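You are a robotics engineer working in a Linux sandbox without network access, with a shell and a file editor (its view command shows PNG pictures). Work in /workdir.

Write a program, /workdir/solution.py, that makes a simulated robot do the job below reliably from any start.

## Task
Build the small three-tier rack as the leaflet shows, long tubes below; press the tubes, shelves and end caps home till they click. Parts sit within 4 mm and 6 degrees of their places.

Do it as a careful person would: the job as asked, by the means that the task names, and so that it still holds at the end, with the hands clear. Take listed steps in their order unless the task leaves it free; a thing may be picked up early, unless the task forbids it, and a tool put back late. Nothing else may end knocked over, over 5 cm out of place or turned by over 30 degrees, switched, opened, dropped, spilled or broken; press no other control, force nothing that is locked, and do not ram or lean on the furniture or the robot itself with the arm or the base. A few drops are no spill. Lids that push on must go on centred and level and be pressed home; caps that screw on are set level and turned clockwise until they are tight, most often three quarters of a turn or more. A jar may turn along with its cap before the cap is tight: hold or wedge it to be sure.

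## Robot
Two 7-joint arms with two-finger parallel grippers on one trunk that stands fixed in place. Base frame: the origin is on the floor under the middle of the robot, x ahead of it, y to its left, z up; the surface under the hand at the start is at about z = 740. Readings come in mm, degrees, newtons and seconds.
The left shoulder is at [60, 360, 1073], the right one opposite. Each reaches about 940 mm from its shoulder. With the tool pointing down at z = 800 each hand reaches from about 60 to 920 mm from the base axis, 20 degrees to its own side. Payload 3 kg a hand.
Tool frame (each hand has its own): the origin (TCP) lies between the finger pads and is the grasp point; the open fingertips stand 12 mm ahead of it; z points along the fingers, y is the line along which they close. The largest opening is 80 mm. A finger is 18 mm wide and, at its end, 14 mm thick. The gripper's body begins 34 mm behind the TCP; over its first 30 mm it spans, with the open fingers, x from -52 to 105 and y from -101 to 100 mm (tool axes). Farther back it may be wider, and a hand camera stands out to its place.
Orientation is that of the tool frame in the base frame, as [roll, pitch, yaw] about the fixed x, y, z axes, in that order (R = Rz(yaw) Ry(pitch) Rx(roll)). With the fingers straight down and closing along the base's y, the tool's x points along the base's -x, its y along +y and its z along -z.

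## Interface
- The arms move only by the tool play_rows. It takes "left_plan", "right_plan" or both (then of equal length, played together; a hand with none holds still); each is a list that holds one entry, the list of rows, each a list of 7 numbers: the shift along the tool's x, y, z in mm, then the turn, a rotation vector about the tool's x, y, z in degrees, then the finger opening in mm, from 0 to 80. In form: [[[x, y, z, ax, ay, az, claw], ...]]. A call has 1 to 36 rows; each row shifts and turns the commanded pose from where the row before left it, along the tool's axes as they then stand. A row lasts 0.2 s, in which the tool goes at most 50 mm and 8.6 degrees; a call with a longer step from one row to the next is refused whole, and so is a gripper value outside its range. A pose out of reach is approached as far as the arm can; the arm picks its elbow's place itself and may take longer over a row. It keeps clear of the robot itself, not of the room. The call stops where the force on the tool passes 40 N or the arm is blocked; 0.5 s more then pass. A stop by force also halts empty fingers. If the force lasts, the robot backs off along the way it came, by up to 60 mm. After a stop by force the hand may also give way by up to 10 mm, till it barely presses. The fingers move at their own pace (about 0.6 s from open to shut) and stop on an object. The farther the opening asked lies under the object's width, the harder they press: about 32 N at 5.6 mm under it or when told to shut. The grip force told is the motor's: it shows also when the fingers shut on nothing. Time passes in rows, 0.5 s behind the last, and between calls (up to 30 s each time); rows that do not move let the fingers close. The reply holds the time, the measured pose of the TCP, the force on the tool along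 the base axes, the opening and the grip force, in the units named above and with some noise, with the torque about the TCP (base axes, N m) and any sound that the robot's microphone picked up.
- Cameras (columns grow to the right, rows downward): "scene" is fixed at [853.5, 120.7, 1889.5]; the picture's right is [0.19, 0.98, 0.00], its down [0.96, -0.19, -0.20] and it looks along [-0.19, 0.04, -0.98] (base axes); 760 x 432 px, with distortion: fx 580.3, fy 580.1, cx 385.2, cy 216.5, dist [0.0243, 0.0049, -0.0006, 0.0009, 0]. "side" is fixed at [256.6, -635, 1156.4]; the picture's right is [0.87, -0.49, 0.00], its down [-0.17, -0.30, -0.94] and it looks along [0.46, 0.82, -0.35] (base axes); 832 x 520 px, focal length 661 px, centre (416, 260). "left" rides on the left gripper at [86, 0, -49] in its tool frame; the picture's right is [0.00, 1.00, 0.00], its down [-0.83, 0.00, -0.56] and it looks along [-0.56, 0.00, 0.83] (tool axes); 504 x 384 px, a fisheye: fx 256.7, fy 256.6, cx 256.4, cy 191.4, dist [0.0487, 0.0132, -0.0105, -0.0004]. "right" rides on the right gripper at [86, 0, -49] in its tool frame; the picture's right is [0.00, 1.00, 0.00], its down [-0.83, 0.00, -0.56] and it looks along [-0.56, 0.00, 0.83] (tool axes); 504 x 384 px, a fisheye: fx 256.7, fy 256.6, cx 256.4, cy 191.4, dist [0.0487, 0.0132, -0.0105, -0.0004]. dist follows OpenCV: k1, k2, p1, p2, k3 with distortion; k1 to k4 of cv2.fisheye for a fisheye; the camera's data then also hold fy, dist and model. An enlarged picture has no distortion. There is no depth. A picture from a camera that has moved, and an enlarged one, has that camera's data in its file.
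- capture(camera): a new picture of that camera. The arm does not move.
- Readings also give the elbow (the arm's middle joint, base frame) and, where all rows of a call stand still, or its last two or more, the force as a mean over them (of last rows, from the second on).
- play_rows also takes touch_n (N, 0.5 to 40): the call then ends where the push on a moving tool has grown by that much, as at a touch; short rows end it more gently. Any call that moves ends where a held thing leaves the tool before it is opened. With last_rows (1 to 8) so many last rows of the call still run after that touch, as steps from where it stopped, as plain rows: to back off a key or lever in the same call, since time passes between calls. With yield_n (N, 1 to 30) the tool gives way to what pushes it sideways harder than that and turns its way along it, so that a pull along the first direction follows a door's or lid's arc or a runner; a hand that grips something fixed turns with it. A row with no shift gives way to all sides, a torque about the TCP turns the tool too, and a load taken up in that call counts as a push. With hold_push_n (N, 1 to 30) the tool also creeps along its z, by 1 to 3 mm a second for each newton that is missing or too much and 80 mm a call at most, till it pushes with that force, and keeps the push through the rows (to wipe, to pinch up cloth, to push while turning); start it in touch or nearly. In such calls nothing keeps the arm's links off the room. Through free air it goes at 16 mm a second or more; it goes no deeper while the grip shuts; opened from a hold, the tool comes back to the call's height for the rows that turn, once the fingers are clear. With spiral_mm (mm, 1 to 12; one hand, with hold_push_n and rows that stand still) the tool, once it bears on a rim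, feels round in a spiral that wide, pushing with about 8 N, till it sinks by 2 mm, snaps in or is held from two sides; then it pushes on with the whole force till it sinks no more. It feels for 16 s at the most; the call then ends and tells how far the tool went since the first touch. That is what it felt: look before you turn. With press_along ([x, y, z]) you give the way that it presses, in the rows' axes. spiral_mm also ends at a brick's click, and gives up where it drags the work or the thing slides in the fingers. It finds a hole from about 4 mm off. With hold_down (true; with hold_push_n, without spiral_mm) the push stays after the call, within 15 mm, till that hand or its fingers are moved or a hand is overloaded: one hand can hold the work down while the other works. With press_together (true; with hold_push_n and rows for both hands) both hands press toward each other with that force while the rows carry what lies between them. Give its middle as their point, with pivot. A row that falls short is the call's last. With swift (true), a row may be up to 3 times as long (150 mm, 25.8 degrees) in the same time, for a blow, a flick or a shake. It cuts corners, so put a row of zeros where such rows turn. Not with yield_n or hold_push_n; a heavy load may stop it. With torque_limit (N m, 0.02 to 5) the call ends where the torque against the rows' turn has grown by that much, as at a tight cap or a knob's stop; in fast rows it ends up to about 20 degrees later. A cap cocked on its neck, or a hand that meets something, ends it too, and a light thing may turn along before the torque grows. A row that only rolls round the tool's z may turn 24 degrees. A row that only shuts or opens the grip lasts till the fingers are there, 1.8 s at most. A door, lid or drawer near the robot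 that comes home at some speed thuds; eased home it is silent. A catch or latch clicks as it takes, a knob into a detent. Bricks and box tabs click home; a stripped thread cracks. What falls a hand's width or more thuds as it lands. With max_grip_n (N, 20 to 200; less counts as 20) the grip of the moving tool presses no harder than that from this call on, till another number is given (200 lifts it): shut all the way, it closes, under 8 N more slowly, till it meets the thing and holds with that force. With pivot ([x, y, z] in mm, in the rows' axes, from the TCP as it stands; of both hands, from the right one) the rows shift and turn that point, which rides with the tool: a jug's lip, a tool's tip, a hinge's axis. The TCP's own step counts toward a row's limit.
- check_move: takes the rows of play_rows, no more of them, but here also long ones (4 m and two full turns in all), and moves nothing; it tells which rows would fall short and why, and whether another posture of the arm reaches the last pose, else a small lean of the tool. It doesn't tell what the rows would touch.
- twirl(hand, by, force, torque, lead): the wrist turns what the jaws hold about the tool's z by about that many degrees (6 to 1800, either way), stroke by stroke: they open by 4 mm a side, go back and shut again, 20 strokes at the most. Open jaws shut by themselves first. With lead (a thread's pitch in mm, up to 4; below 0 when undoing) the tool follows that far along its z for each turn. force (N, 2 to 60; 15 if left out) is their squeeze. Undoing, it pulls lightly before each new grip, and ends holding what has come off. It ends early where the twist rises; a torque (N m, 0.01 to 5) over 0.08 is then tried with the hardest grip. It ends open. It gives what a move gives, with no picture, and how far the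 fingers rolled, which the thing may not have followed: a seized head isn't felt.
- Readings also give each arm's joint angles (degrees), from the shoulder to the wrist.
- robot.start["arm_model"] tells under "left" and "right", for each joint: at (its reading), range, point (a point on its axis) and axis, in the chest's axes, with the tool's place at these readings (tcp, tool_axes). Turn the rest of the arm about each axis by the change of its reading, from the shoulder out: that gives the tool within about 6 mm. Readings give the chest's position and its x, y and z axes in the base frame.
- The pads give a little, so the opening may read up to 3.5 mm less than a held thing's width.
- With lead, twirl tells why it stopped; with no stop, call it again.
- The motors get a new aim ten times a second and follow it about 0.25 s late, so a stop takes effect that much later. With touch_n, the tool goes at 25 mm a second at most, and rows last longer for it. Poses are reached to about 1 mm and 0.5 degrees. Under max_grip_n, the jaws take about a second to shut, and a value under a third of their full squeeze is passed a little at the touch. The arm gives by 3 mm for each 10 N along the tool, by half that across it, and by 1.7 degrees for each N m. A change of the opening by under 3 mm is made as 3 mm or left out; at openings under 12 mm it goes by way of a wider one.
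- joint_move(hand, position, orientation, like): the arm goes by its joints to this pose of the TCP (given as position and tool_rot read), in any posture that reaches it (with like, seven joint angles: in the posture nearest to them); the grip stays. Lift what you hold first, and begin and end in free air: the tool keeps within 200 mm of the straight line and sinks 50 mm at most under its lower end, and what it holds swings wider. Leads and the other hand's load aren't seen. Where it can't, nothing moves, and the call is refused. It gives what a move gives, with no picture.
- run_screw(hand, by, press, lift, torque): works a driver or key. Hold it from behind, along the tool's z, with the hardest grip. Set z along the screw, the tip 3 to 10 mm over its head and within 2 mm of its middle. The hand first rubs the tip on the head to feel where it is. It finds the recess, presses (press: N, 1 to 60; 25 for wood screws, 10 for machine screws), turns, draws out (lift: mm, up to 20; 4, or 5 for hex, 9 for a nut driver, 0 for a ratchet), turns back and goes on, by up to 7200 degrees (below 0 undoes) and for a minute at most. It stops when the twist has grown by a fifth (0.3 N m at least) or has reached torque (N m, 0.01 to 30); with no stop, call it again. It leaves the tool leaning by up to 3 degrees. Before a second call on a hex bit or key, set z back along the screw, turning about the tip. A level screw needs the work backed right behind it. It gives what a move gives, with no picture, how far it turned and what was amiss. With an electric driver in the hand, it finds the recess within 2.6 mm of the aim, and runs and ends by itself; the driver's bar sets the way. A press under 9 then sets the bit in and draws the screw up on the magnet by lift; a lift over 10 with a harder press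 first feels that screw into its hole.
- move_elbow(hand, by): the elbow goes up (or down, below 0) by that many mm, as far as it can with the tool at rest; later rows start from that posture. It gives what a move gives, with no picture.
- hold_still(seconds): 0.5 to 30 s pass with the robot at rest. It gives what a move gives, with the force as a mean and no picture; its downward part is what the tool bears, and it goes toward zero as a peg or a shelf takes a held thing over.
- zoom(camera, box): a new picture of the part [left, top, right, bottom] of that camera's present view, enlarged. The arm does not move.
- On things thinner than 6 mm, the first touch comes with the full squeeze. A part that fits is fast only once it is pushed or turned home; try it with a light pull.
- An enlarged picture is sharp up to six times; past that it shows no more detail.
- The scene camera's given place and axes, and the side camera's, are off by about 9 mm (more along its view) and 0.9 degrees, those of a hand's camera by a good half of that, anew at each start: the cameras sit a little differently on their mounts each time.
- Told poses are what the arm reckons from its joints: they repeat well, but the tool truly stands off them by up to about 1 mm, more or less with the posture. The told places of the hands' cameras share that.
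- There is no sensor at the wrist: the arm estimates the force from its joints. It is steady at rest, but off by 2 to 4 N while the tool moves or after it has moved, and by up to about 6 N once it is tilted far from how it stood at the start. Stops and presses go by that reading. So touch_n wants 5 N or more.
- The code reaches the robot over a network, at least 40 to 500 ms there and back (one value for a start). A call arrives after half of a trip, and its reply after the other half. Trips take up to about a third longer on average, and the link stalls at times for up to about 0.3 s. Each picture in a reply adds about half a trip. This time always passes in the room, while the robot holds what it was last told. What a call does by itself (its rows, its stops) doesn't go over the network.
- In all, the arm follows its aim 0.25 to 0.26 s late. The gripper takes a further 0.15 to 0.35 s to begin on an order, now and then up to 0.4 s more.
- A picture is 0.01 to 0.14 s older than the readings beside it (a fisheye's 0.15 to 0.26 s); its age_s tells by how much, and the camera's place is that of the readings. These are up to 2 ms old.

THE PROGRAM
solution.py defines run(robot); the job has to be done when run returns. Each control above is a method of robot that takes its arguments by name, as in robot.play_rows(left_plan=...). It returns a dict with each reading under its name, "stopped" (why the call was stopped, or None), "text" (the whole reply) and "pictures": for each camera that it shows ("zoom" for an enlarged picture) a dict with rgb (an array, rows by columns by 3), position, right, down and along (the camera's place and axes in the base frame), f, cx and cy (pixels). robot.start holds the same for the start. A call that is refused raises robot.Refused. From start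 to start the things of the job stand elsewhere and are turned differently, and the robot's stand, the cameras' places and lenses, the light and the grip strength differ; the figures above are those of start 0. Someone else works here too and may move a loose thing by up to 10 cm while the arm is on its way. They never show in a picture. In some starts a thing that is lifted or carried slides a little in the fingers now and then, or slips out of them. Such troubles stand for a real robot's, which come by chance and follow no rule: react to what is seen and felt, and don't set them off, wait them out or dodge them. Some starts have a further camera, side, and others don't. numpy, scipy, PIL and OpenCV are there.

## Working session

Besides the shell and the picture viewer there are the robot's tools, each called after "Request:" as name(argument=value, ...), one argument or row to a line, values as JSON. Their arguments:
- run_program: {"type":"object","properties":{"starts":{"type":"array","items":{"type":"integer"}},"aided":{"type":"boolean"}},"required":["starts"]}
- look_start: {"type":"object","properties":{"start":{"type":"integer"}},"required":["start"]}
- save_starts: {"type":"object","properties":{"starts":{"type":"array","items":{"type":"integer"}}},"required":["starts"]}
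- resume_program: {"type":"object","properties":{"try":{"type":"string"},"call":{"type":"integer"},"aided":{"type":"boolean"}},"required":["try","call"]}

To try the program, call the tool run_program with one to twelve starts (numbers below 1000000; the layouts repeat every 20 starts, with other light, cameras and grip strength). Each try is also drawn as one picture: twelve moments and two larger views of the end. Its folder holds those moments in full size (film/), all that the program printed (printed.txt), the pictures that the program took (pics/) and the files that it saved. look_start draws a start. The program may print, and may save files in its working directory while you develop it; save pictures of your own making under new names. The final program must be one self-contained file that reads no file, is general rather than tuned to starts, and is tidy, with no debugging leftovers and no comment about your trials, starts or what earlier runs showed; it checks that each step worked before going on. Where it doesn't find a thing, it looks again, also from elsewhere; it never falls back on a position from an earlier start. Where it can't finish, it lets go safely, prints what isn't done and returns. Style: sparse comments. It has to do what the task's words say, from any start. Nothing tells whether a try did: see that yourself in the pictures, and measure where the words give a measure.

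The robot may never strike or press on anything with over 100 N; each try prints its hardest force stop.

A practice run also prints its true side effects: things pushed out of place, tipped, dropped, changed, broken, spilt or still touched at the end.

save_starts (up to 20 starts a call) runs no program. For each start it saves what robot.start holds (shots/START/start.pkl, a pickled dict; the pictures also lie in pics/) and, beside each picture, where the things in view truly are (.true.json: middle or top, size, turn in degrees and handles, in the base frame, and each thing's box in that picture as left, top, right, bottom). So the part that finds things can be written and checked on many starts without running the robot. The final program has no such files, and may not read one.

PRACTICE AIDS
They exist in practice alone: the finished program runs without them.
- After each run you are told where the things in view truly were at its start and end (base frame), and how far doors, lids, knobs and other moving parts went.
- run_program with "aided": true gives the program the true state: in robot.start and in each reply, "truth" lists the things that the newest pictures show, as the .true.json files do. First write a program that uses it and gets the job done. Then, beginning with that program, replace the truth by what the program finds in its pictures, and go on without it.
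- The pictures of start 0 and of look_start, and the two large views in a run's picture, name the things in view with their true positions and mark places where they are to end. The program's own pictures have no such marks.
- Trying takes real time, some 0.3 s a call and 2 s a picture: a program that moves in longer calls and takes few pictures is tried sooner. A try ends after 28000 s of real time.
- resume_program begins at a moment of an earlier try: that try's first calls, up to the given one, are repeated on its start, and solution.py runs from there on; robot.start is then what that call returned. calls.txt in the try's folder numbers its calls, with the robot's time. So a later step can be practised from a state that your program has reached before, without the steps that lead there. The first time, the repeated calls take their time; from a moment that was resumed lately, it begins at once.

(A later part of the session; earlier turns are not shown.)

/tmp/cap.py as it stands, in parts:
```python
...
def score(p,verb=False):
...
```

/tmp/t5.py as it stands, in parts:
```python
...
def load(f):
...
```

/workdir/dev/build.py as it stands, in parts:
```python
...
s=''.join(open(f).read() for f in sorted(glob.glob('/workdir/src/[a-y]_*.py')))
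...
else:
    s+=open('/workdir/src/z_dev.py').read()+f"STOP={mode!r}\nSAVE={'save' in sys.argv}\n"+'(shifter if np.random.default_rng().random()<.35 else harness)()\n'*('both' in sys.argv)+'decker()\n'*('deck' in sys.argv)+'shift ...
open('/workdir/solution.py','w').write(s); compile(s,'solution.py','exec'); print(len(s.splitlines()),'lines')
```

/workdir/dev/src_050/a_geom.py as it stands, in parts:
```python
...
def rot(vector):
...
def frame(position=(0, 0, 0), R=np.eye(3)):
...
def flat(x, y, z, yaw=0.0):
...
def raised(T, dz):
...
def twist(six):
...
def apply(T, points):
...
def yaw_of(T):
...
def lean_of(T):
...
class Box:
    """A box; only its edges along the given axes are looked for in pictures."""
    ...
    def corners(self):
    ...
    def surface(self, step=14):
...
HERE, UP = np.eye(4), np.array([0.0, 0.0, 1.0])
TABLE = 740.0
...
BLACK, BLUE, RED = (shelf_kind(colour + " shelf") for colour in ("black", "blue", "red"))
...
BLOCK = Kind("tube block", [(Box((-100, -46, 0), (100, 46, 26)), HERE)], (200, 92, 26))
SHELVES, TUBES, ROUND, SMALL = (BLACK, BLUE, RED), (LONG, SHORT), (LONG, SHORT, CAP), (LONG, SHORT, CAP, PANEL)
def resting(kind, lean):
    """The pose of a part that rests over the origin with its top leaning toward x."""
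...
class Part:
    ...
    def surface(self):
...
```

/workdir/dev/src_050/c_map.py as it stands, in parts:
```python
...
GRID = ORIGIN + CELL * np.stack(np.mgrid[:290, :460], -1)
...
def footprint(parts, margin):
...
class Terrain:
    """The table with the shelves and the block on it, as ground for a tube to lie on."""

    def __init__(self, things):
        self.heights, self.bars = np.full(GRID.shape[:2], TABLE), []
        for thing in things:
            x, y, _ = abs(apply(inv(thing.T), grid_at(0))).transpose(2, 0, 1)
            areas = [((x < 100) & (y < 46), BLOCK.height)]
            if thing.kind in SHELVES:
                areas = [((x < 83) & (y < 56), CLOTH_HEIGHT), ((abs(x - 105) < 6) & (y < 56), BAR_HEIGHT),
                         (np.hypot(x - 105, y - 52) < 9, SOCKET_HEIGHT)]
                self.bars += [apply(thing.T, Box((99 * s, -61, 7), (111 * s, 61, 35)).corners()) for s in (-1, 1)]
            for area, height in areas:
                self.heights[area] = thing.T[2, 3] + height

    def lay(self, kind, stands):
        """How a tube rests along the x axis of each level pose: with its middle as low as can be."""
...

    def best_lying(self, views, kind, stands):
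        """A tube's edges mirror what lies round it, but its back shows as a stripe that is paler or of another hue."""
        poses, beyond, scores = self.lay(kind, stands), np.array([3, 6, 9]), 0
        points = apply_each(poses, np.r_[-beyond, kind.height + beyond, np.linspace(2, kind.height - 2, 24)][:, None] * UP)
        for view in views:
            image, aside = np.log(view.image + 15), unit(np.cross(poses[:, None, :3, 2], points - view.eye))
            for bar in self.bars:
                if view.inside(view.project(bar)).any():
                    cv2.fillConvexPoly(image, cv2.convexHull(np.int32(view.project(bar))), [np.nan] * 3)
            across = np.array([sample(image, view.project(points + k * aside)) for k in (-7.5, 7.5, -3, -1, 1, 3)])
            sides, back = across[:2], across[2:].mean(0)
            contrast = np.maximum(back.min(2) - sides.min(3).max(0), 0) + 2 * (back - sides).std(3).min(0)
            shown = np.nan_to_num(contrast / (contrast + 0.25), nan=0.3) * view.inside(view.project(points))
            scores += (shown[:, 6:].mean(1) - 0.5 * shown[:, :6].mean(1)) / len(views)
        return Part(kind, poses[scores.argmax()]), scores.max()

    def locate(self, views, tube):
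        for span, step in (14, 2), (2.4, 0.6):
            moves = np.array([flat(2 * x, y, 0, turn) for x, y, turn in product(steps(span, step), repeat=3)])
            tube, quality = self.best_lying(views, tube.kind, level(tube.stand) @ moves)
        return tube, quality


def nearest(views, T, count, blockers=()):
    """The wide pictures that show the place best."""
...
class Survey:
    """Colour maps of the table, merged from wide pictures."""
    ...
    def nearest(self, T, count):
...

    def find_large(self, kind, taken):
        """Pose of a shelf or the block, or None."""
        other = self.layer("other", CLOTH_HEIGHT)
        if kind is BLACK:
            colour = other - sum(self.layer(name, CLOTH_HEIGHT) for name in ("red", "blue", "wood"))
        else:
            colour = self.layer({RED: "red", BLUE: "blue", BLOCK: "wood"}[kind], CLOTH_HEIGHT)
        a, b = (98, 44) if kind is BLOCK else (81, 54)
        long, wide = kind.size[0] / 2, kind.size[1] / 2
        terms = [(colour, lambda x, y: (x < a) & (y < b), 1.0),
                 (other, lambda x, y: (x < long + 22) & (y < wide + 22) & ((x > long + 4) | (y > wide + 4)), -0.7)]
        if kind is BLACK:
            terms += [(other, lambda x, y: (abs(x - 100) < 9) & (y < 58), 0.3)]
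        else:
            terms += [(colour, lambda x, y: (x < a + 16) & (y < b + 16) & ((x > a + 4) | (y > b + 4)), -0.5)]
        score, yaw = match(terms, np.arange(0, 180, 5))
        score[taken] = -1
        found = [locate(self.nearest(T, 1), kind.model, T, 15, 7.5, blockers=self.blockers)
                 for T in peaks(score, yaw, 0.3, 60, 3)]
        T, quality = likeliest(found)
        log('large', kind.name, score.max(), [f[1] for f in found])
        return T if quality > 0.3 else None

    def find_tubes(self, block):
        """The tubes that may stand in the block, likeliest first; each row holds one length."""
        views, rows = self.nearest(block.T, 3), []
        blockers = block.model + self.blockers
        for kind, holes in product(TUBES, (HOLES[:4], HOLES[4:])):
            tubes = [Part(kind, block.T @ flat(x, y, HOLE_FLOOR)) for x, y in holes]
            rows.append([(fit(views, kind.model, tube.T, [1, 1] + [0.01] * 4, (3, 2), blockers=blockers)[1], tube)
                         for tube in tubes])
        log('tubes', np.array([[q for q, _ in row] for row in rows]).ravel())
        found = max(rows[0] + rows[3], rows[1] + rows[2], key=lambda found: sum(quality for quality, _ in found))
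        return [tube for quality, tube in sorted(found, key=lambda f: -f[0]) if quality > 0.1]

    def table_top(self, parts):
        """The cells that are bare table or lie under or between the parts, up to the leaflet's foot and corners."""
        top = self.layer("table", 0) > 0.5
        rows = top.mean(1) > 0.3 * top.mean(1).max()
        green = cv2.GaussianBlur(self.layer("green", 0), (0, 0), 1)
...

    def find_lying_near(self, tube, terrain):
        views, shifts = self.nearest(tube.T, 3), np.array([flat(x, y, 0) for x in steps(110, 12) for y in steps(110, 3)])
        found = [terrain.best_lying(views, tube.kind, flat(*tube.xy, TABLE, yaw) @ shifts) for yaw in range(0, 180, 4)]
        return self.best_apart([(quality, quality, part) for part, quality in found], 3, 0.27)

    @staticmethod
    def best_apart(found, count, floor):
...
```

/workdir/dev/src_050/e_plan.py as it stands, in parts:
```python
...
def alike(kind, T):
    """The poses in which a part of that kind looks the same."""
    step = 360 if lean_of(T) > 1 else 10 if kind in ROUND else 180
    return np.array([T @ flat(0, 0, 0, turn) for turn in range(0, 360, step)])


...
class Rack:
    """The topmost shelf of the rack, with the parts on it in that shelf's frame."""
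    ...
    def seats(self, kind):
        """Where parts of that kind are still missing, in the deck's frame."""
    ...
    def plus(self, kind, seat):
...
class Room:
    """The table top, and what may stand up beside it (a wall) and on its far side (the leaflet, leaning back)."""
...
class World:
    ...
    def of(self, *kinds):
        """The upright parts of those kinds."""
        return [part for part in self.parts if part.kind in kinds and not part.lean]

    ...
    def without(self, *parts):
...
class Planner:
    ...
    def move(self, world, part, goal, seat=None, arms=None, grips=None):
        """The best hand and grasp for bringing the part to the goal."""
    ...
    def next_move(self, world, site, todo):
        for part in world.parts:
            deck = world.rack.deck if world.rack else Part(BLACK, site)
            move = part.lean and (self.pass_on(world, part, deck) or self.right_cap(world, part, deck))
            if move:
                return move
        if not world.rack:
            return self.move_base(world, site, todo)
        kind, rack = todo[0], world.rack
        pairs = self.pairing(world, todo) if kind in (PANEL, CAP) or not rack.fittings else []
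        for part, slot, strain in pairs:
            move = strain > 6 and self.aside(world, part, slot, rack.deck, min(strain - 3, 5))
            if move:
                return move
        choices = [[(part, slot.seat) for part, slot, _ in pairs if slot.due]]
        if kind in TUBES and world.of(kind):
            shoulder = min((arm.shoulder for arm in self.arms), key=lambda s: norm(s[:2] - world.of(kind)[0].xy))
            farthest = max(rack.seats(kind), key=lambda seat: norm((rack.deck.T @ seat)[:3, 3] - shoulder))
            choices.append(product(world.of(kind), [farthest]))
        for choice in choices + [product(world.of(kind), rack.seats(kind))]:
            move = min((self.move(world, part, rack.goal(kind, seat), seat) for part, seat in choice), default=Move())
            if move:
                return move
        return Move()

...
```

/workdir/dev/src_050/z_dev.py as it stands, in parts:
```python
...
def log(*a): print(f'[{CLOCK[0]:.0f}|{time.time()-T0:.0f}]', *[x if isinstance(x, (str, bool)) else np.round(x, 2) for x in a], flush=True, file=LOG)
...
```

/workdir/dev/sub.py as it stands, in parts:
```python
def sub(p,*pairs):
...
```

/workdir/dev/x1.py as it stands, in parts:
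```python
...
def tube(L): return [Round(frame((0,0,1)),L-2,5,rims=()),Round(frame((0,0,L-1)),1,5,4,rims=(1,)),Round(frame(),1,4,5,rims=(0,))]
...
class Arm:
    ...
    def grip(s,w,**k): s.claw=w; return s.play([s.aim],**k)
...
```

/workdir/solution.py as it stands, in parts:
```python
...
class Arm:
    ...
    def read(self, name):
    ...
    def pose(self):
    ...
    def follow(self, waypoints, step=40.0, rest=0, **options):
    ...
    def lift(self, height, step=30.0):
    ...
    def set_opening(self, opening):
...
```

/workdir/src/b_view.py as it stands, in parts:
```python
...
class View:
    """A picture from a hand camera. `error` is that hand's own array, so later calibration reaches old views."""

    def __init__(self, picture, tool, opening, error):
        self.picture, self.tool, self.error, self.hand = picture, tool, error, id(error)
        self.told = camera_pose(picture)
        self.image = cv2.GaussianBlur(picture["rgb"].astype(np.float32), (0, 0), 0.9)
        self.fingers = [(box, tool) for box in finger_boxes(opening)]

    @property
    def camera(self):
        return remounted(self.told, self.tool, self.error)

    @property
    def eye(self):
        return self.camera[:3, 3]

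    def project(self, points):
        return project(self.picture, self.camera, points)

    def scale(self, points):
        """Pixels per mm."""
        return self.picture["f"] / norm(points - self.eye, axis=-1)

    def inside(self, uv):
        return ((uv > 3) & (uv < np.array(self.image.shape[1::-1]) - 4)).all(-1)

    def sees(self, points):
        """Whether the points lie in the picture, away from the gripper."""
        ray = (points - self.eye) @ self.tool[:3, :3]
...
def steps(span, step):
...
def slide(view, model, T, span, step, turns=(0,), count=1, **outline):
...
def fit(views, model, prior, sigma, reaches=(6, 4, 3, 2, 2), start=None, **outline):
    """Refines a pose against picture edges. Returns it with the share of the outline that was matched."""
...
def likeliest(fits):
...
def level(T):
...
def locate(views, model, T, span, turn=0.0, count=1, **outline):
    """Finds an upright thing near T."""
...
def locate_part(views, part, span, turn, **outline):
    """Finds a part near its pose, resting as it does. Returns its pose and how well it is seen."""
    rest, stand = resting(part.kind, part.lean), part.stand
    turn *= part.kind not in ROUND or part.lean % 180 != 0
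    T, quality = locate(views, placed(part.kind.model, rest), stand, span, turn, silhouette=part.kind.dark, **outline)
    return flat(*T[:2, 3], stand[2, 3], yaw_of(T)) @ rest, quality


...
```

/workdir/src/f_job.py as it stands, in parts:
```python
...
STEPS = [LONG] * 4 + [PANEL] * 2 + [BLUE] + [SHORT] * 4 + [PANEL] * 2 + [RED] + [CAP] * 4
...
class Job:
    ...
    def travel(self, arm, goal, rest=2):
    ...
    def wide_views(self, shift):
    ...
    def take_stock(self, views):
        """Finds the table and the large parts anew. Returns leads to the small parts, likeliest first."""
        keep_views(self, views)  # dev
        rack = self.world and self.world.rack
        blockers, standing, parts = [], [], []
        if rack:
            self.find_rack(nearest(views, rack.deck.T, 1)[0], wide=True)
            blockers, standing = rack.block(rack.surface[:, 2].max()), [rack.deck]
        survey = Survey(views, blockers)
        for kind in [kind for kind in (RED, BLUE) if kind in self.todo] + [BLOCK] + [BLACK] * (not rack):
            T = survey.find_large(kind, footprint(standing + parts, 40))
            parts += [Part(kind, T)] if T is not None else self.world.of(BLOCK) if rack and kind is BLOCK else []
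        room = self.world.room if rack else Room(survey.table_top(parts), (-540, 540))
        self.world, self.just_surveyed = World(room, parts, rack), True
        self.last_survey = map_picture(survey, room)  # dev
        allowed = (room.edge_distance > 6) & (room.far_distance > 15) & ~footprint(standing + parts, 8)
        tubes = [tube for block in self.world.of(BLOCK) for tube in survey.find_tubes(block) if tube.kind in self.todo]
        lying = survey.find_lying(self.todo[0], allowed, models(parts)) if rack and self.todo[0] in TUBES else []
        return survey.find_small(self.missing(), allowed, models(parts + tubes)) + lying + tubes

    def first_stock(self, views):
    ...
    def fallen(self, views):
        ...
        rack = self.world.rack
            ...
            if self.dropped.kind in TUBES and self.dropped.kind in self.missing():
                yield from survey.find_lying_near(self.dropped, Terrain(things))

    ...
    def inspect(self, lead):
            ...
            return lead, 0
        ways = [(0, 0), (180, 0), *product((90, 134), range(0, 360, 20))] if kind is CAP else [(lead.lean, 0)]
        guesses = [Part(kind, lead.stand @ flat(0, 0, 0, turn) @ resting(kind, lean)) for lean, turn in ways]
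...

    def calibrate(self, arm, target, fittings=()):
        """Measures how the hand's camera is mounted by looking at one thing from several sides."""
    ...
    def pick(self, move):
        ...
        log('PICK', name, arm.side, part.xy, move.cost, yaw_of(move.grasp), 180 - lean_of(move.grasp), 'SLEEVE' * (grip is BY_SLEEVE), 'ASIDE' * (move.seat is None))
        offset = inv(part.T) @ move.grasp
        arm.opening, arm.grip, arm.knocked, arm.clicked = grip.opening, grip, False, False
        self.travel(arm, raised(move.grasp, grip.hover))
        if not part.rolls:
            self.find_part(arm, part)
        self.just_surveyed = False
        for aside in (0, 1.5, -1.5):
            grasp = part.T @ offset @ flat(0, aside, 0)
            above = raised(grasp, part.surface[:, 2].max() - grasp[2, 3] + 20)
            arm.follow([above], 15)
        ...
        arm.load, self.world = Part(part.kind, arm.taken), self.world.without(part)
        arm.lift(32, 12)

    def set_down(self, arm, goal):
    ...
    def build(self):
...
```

View /tmp/t.png

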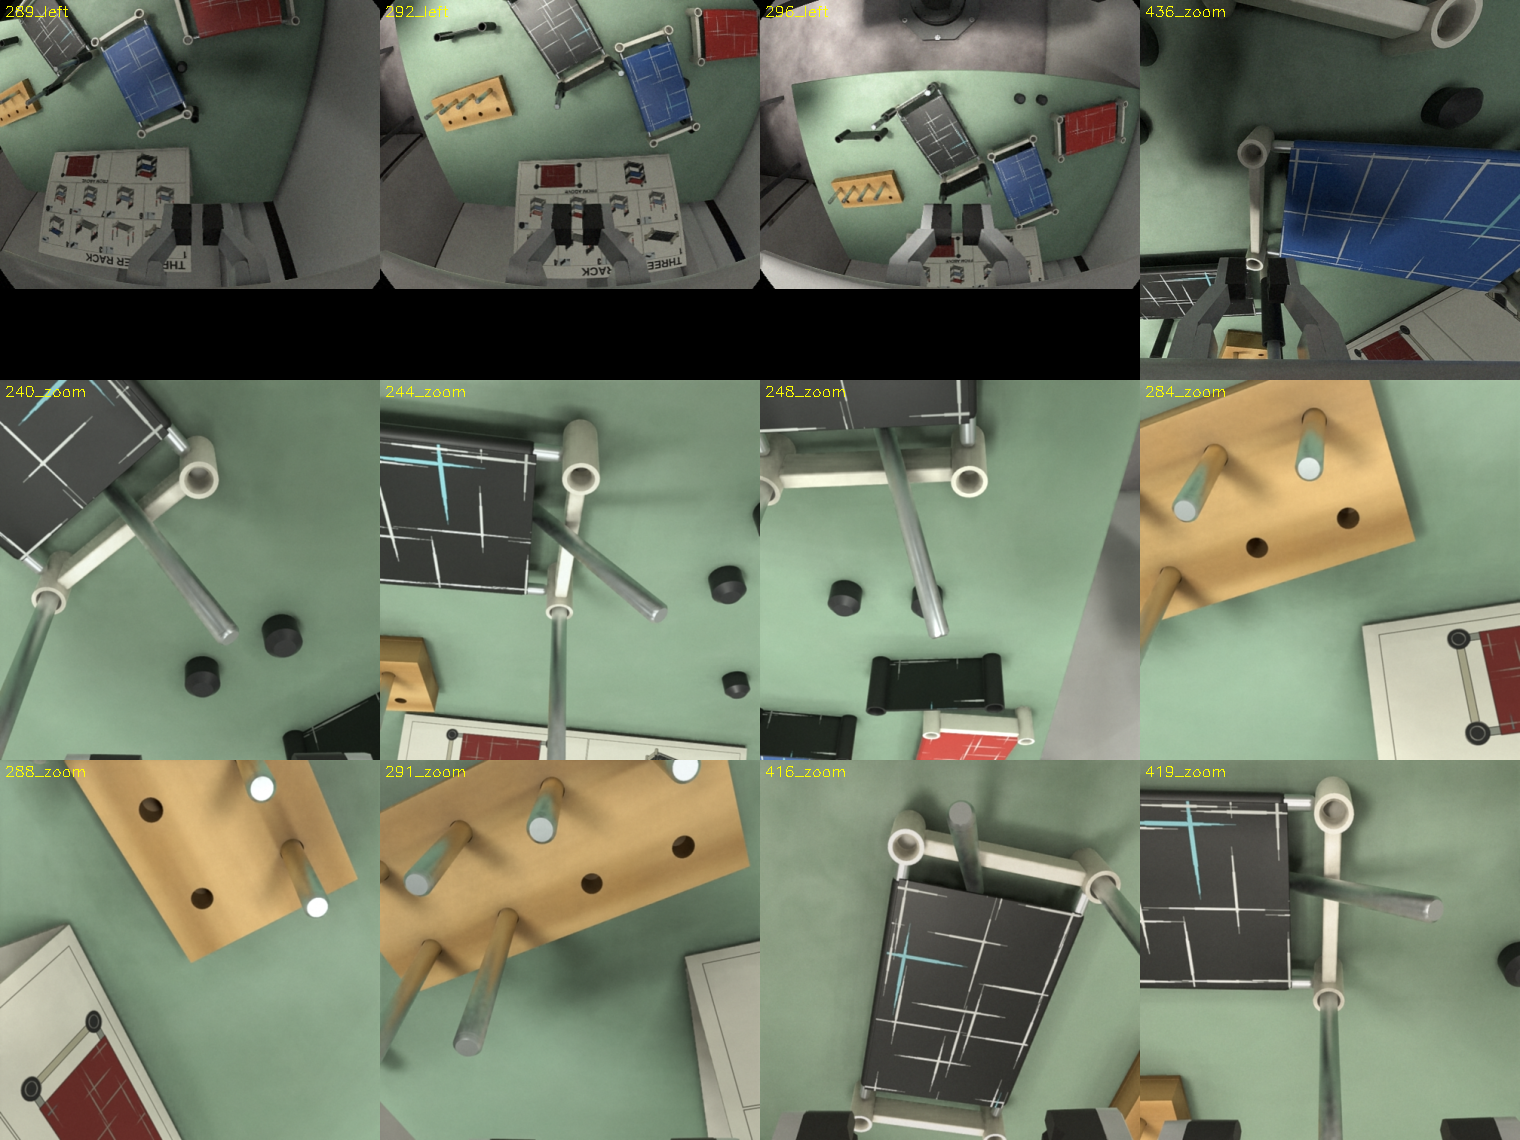

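```bash
cd /workdir && rm -rf dev/src_052 && cp -r src dev/src_052 && python3 - <<'E'
exec(open('dev/sub.py').read())
sub('src/a_geom.py',('''    @property
    def rolls(self):
        return self.kind in TUBES and self.lean > 0
''','''    @property
    def propped(self):
        """Whether it is a shelf or tube that leans on something and can still be taken the usual way."""
        return self.kind in SHELVES + TUBES and 0 < self.lean < 55

    @property
    def toppled(self):
        return self.lean > 0 and not self.propped

    @property
    def rolls(self):
        return self.kind in TUBES and self.toppled
'''))
sub('src/b_view.py',('''    rest, stand = resting(part.kind, part.lean), part.stand
''','''    if part.propped:
        return likeliest(fit(views, part.kind.model, part.T, [span / 3] * 3 + [turn / 2] * 3, reaches, **outline)
                         for reaches in ((16, 12, 8, 6, 4, 3, 2, 2), (8, 6, 4, 3, 2, 2), (4, 3, 2, 2)))
    rest, stand = resting(part.kind, part.lean), part.stand
'''))
sub('src/c_map.py',
('''as ground for a tube to lie on."""

    def __init__(self, things):
        self.heights, self.bars = np.full(GRID.shape[:2], TABLE), []
''','''as ground for a tube to fall on."""

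    def __init__(self, things):
        self.heights, self.bars, self.ends = np.full(GRID.shape[:2], TABLE), [], []
'''),
('''                self.bars += [apply(thing.T, Box((99 * s, -61, 7), (111 * s, 61, 35)).corners()) for s in (-1, 1)]
''','''                self.bars += [apply(thing.T, Box((99 * s, -61, 7), (111 * s, 61, 35)).corners()) for s in (-1, 1)]
                self.ends += [thing.T @ flat(92 * s, 0, 0, 90 - 90 * s) for s in (-1, 1)]
'''),
('''    def best_lying(self, views, kind, stands):
        """A tube's edges mirror what lies round it, but its back shows as a stripe that is paler or of another hue."""
        poses, beyond, scores = self.lay(kind, stands), np.array([3, 6, 9]), 0
''','''    def stick(self, xy):
        """How a tube stands in the nearest gap between a shelf's end bar and its cloth, leaning on either."""
        end = min(self.ends, key=lambda T: norm(T[:2, 3] - xy))
        axes = [frame(z * UP, rot([0, lean, 0]) @ rot([aside, 0, 0]))
                for (lean, z), aside in product(((35, 27), (-23, 16)), steps(44, 1.5))]
        feet = np.array([T @ flat(0, 0, (3 - T[2, 3]) / T[2, 2]) for T in axes])
        return np.concatenate([end @ flat(0, y, 0) @ feet for y in steps(42, 1.5)])

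    def best_tube(self, views, kind, poses):
        """A tube's edges mirror what lies round it, but its back shows as a stripe that is paler or of another hue."""
        beyond, scores = np.array([3, 6, 9]), 0
'''),
('self.best_lying(views, tube.kind, level(tube.stand) @ moves)','self.best_tube(views, tube.kind, self.lay(tube.kind, level(tube.stand) @ moves))'),
('''        found = [terrain.best_lying(views, tube.kind, flat(*tube.xy, TABLE, yaw) @ shifts) for yaw in range(0, 180, 4)]
        return self.best_apart([(quality, quality, part) for part, quality in found], 3, 0.27)
''','''        lying = (terrain.lay(tube.kind, flat(*tube.xy, TABLE, yaw) @ shifts) for yaw in range(0, 180, 4))
        for ways in [terrain.stick(tube.xy)], lying:
            found = [terrain.best_tube(views, tube.kind, poses) for poses in ways]
            log('fallen tube', max(f[1] for f in found))
            yield from self.best_apart([(quality, quality, part) for part, quality in found], 3, 0.27)
'''),
('def find_lying_near(','def find_fallen_tube('),
('''    def find_large(self, kind, taken):
''','''    def find_large(self, kind, taken, fell):
'''),
('''        log('large', kind.name, score.max(), [f[1] for f in found])
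        return T if quality > 0.3 else None
''','''        log('large', kind.name, score.max(), [f[1] for f in found])
        if fell and found:
            T, quality = self.find_propped(kind, T) or (T, quality)
        return T if quality > 0.3 else None

    def find_propped(self, kind, T):
        """The pose of a shelf near T and how well it is seen, if it clearly leans on something."""
        views, found = self.nearest(T, 3), []
        for roll, pitch in product(steps(30, 10), steps(24, 6)):
            guess = T @ twist([0, 0, 0, roll, pitch, 0])
            guess = raised(guess, TABLE - apply(guess, kind.surface)[:, 2].min())
            guess = slide(views[0], kind.model, guess, 24, 3, steps(6, 3), blockers=self.blockers)[0]
            found.append(fit(views, kind.model, guess, (6, 6, 6, 4, 4, 4), (5, 3), blockers=self.blockers))
        best, quality = likeliest(fit(views, kind.model, guess, (6, 6, 6, 4, 4, 4), blockers=self.blockers)
                                  for guess, _ in sorted(found, key=lambda f: -f[1])[:5])
        lying_level = locate(views, kind.model, T, 6, 2, blockers=self.blockers)[1]
        log('propped', quality, lying_level, lean_of(best), Part(kind, best).middle, yaw_of(best))
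        return (best, quality) if lean_of(best) > 1.5 and quality > lying_level + 0.05 else None
'''))
sub('src/e_plan.py',
('step = 360 if lean_of(T) > 1 else','step = 360 if Part(kind, T).toppled else'),
('''        return [part for part in self.parts if part.kind in kinds and not part.lean]''','''        return [part for part in self.parts if part.kind in kinds and not part.toppled]'''),
('"""The upright parts of those kinds."""','"""The parts of those kinds, but for toppled ones."""'),
('move = part.lean and (self.pass_on','move = part.toppled and (self.pass_on'),
('''        choices = [[(part, slot.seat) for part, slot, _ in pairs if slot.due]]
''','''        choices = [[(part, slot.seat) for part, slot, _ in pairs if slot.due],
                   product([part for part in world.of(kind) if part.propped], rack.seats(kind))]
'''))
sub('src/f_job.py',
('survey.find_large(kind, footprint(standing + parts, 40))','survey.find_large(kind, footprint(standing + parts, 40), self.dropped and self.dropped.kind is kind)'),
('survey.find_lying_near(','survey.find_fallen_tube('),
('''        ways = [(0, 0), (180, 0)''','''        if lead.propped:
            terrain = Terrain(self.world.large)
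            lead = terrain.best_tube(views, kind, terrain.stick(lead.xy))[0]
        ways = [(0, 0), (180, 0)'''),
('''        offset = inv(part.T) @ move.grasp
''','''        offset, up = inv(part.T) @ move.grasp, part.T[:3, 2] if part.propped else UP
'''),
('self.travel(arm, raised(move.grasp, grip.hover))','self.travel(arm, frame(grip.hover * up) @ move.grasp)'),
('above = raised(grasp, part.surface[:, 2].max() - grasp[2, 3] + 20)','above = frame((((part.surface - grasp[:3, 3]) @ up).max() + 20) * up) @ grasp'),
('''        self.just_surveyed = False
        for aside''','''        self.just_surveyed, arm.knocked = False, part.propped
        for aside'''),
('arm.opening, arm.grip, arm.knocked, arm.clicked = grip.opening, grip, False, False','arm.opening, arm.grip, arm.clicked = grip.opening, grip, False'),
('        arm.lift(32, 12)\n','        arm.follow([frame(32 * up / up[2]) @ arm.pose], 12)\n'),
)
open('src/z_dev.py','a').write('''
def resumer():
    global run
    run0 = run
    class Proxy:
        def __init__(s, r):
            s.r = r; st = dict(r.hold_still(seconds=.5))
            st['pictures'] = {k: r.capture(camera=k)['pictures'][k] for k in ('left', 'right')}
            st['arm_model'] = ARM_MODEL; s.start = st
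        def __getattr__(s, k): return getattr(s.r, k)
    def run(robot): run0(Proxy(robot))
    def bearings(self):
        (x, y, yaw), n, seats, drop, stop = CASE
        for arm in self.arms: arm.set_opening(30); arm.lift(max(1080 - arm.pose[2, 3], 1))
        views = self.wide_views(0)
        rack = Rack(Part(BLACK, flat(x, y, TABLE, yaw)))
        for kind in STEPS[:n]: rack = rack.plus(kind, min(rack.seats(kind), key=lambda s: norm((rack.deck.T @ s)[:2, 3] - seats)))
        self.todo = STEPS[n:]
        self.world = World(Room(Survey(views).table_top([rack.deck]), (-540, 540)), [], rack)
        self.first_stock(views)
        self.calibrate(self.arms[0], self.world.of(RED)[0]); self.calibrate(self.arms[1], self.world.of(BLOCK)[0])
        self.first_stock(views); self.dropped = Part(self.todo[0], flat(*drop, TABLE))
        self.world = self.world.without(*self.world.of(self.todo[0])[-1:])
    _step = Job.step
    def step(self):
        if len(self.todo) <= CASE[-1] and not self.to_press: self.todo = []; return
        return _step(self)
    Job.get_bearings, Job.step = bearings, step
''')
E
cat > dev/resume.py <<'E'
import sys,os,pickle,json
os.system('python3 dev/build.py dev save')
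am=pickle.load(open('shots/0/start.pkl','rb'))['arm_model']
am={k:{'point':[list(map(float,p)) for p in am[k]['point']]} for k in ('left','right')}
open('solution.py','a').write(f"ARM_MODEL={am!r}\nCASE={sys.argv[1]}\nresumer()\n")
E
python3 dev/resume.py "((544,56,30),6,(0,0),(660,250),11)"; sed -n 244,252p runs/054_start217/calls.txt
```

```text
2340 lines
244 485.5 s play_rows
245 490.5 s play_rows
246 491.7 s play_rows
247 493.1 s play_rows
248 495.9 s play_rows
249 497.1 s play_rows
250 497.2 s capture
251 499.1 s play_rows
252 500.3 s play_rows
```

Request:
resume_program(
  try="054_start217",
  call=250,
  aided=true,
)

```text
start 217: the program ran to its end; ended at 894 s after 201 calls; force stops 0; side effects: none; picture: runs/055_start217/film.png
truly, at the start (base frame, mm): black rack shelf middle [723.0, 158.0, 759.0], turned 177.0 degrees; stiff side panel middle [653.0, 30.0, 766.0], turned -111.0 degrees; stiff side panel middle [605.0, -303.0, 766.0], turned -95.0 degrees; stiff side panel middle [535.0, -132.0, 766.0], turned -178.0 degrees; stiff side panel middle [477.0, -228.0, 766.0], turned 172.0 degrees; long rack tube middle [714.0, -84.0, 807.0], turned -79.0 degrees; long rack tube middle [724.0, -131.0, 807.0], turned -79.0 degrees; long rack tube middle [733.0, -178.0, 807.0], turned -79.0 degrees; long rack tube middle [743.0, -225.0, 807.0], turned -79.0 degrees; blue rack shelf middle [758.0, 501.0, 759.0], turned 14.0 degrees; short rack tube middle [667.0, -93.0, 790.0], turned -79.0 degrees; short rack tube middle [677.0, -140.0, 790.0], turned -79.0 degrees; short rack tube middle [686.0, -187.0, 790.0], turned -79.0 degrees; short rack tube middle [695.0, -234.0, 790.0], turned -79.0 degrees; red rack shelf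 middle [517.0, 443.0, 759.0], turned -75.0 degrees; end cap middle [652.0, 341.0, 750.0], turned -13.0 degrees
truly, at the end (base frame, mm): black rack shelf middle [544.0, 55.0, 759.0], turned -150.0 degrees; stiff side panel middle [726.0, 324.0, 766.0], turned -30.0 degrees; stiff side panel middle [636.0, 108.0, 804.0], turned 30.0 degrees; stiff side panel middle [535.0, -132.0, 766.0], turned -178.0 degrees; stiff side panel middle [453.0, 2.0, 804.0], turned -150.0 degrees; long rack tube middle [610.0, 152.0, 827.0], turned -101.0 degrees; long rack tube middle [661.0, 62.0, 827.0], turned -82.0 degrees; long rack tube middle [427.0, 48.0, 827.0], turned -92.0 degrees; long rack tube middle [479.0, -42.0, 827.0], turned -30.0 degrees; blue rack shelf middle [544.0, 55.0, 894.0], turned 30.0 degrees; short rack tube middle [668.0, -94.0, 790.0], turned -79.0 degrees; short rack tube middle [677.0, -141.0, 790.0], turned -79.0 degrees; short rack tube middle [687.0, -188.0, 790.0], turned -79.0 degrees; short rack tube middle [696.0, -235.0, 790.0], turned -79.0 degrees; red rack shelf middle [517.0, 443.0, 759.0], turned -75.0 degrees; end cap middle [652.0, 341.0, 750.0], turned -13.0 degrees
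Not found yet: side panel
Not found yet: side panel
Not found yet: side panel, end cap
The rack is built.
```

```bash
cd /workdir; ls; ls runs | tail -20; wc -l src/*; cat dev/resume.py; sed -n 200,230p runs/054_start233/calls.txt
```

```text
data
dev
pics
runs
shots
solution.py
src
start0
v
052_start185
052_start186
052_start187
053_start188
053_start191
053_start192
053_start194
053_start196
053_start198
053_start209
053_start213
054_start199
054_start208
054_start210
054_start215
054_start217
054_start222
054_start229
054_start233
055_start217
   284 src/a_geom.py
   262 src/b_view.py
   331 src/c_map.py
   172 src/d_arm.py
   536 src/e_plan.py
   566 src/f_job.py
   187 src/z_dev.py
  2338 total
import sys,os,pickle,json
os.system('python3 dev/build.py dev save')
am=pickle.load(open('shots/0/start.pkl','rb'))['arm_model']
am={k:{'point':[list(map(float,p)) for p in am[k]['point']]} for k in ('left','right')}
open('solution.py','a').write(f"ARM_MODEL={am!r}\nCASE={sys.argv[1]}\nresumer()\n")
200 451.8 s play_rows
201 453.3 s play_rows
202 458.1 s play_rows
203 459.8 s play_rows
204 461.6 s play_rows
205 462.0 s zoom
206 464.9 s play_rows
207 466.4 s play_rows
208 466.7 s zoom
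209 469.9 s play_rows
210 471.0 s joint_move
211 472.5 s play_rows
212 472.8 s zoom
213 474.2 s play_rows
214 475.8 s play_rows
215 479.9 s play_rows
216 481.4 s play_rows
217 481.7 s capture
218 484.7 s play_rows
219 486.1 s play_rows
220 486.4 s capture
221 489.4 s play_rows
222 492.0 s joint_move
223 493.4 s play_rows
224 493.8 s capture
225 496.2 s play_rows
226 497.6 s play_rows
227 498.0 s capture
228 501.2 s play_rows
229 503.0 s play_rows
230 504.5 s play_rows
```

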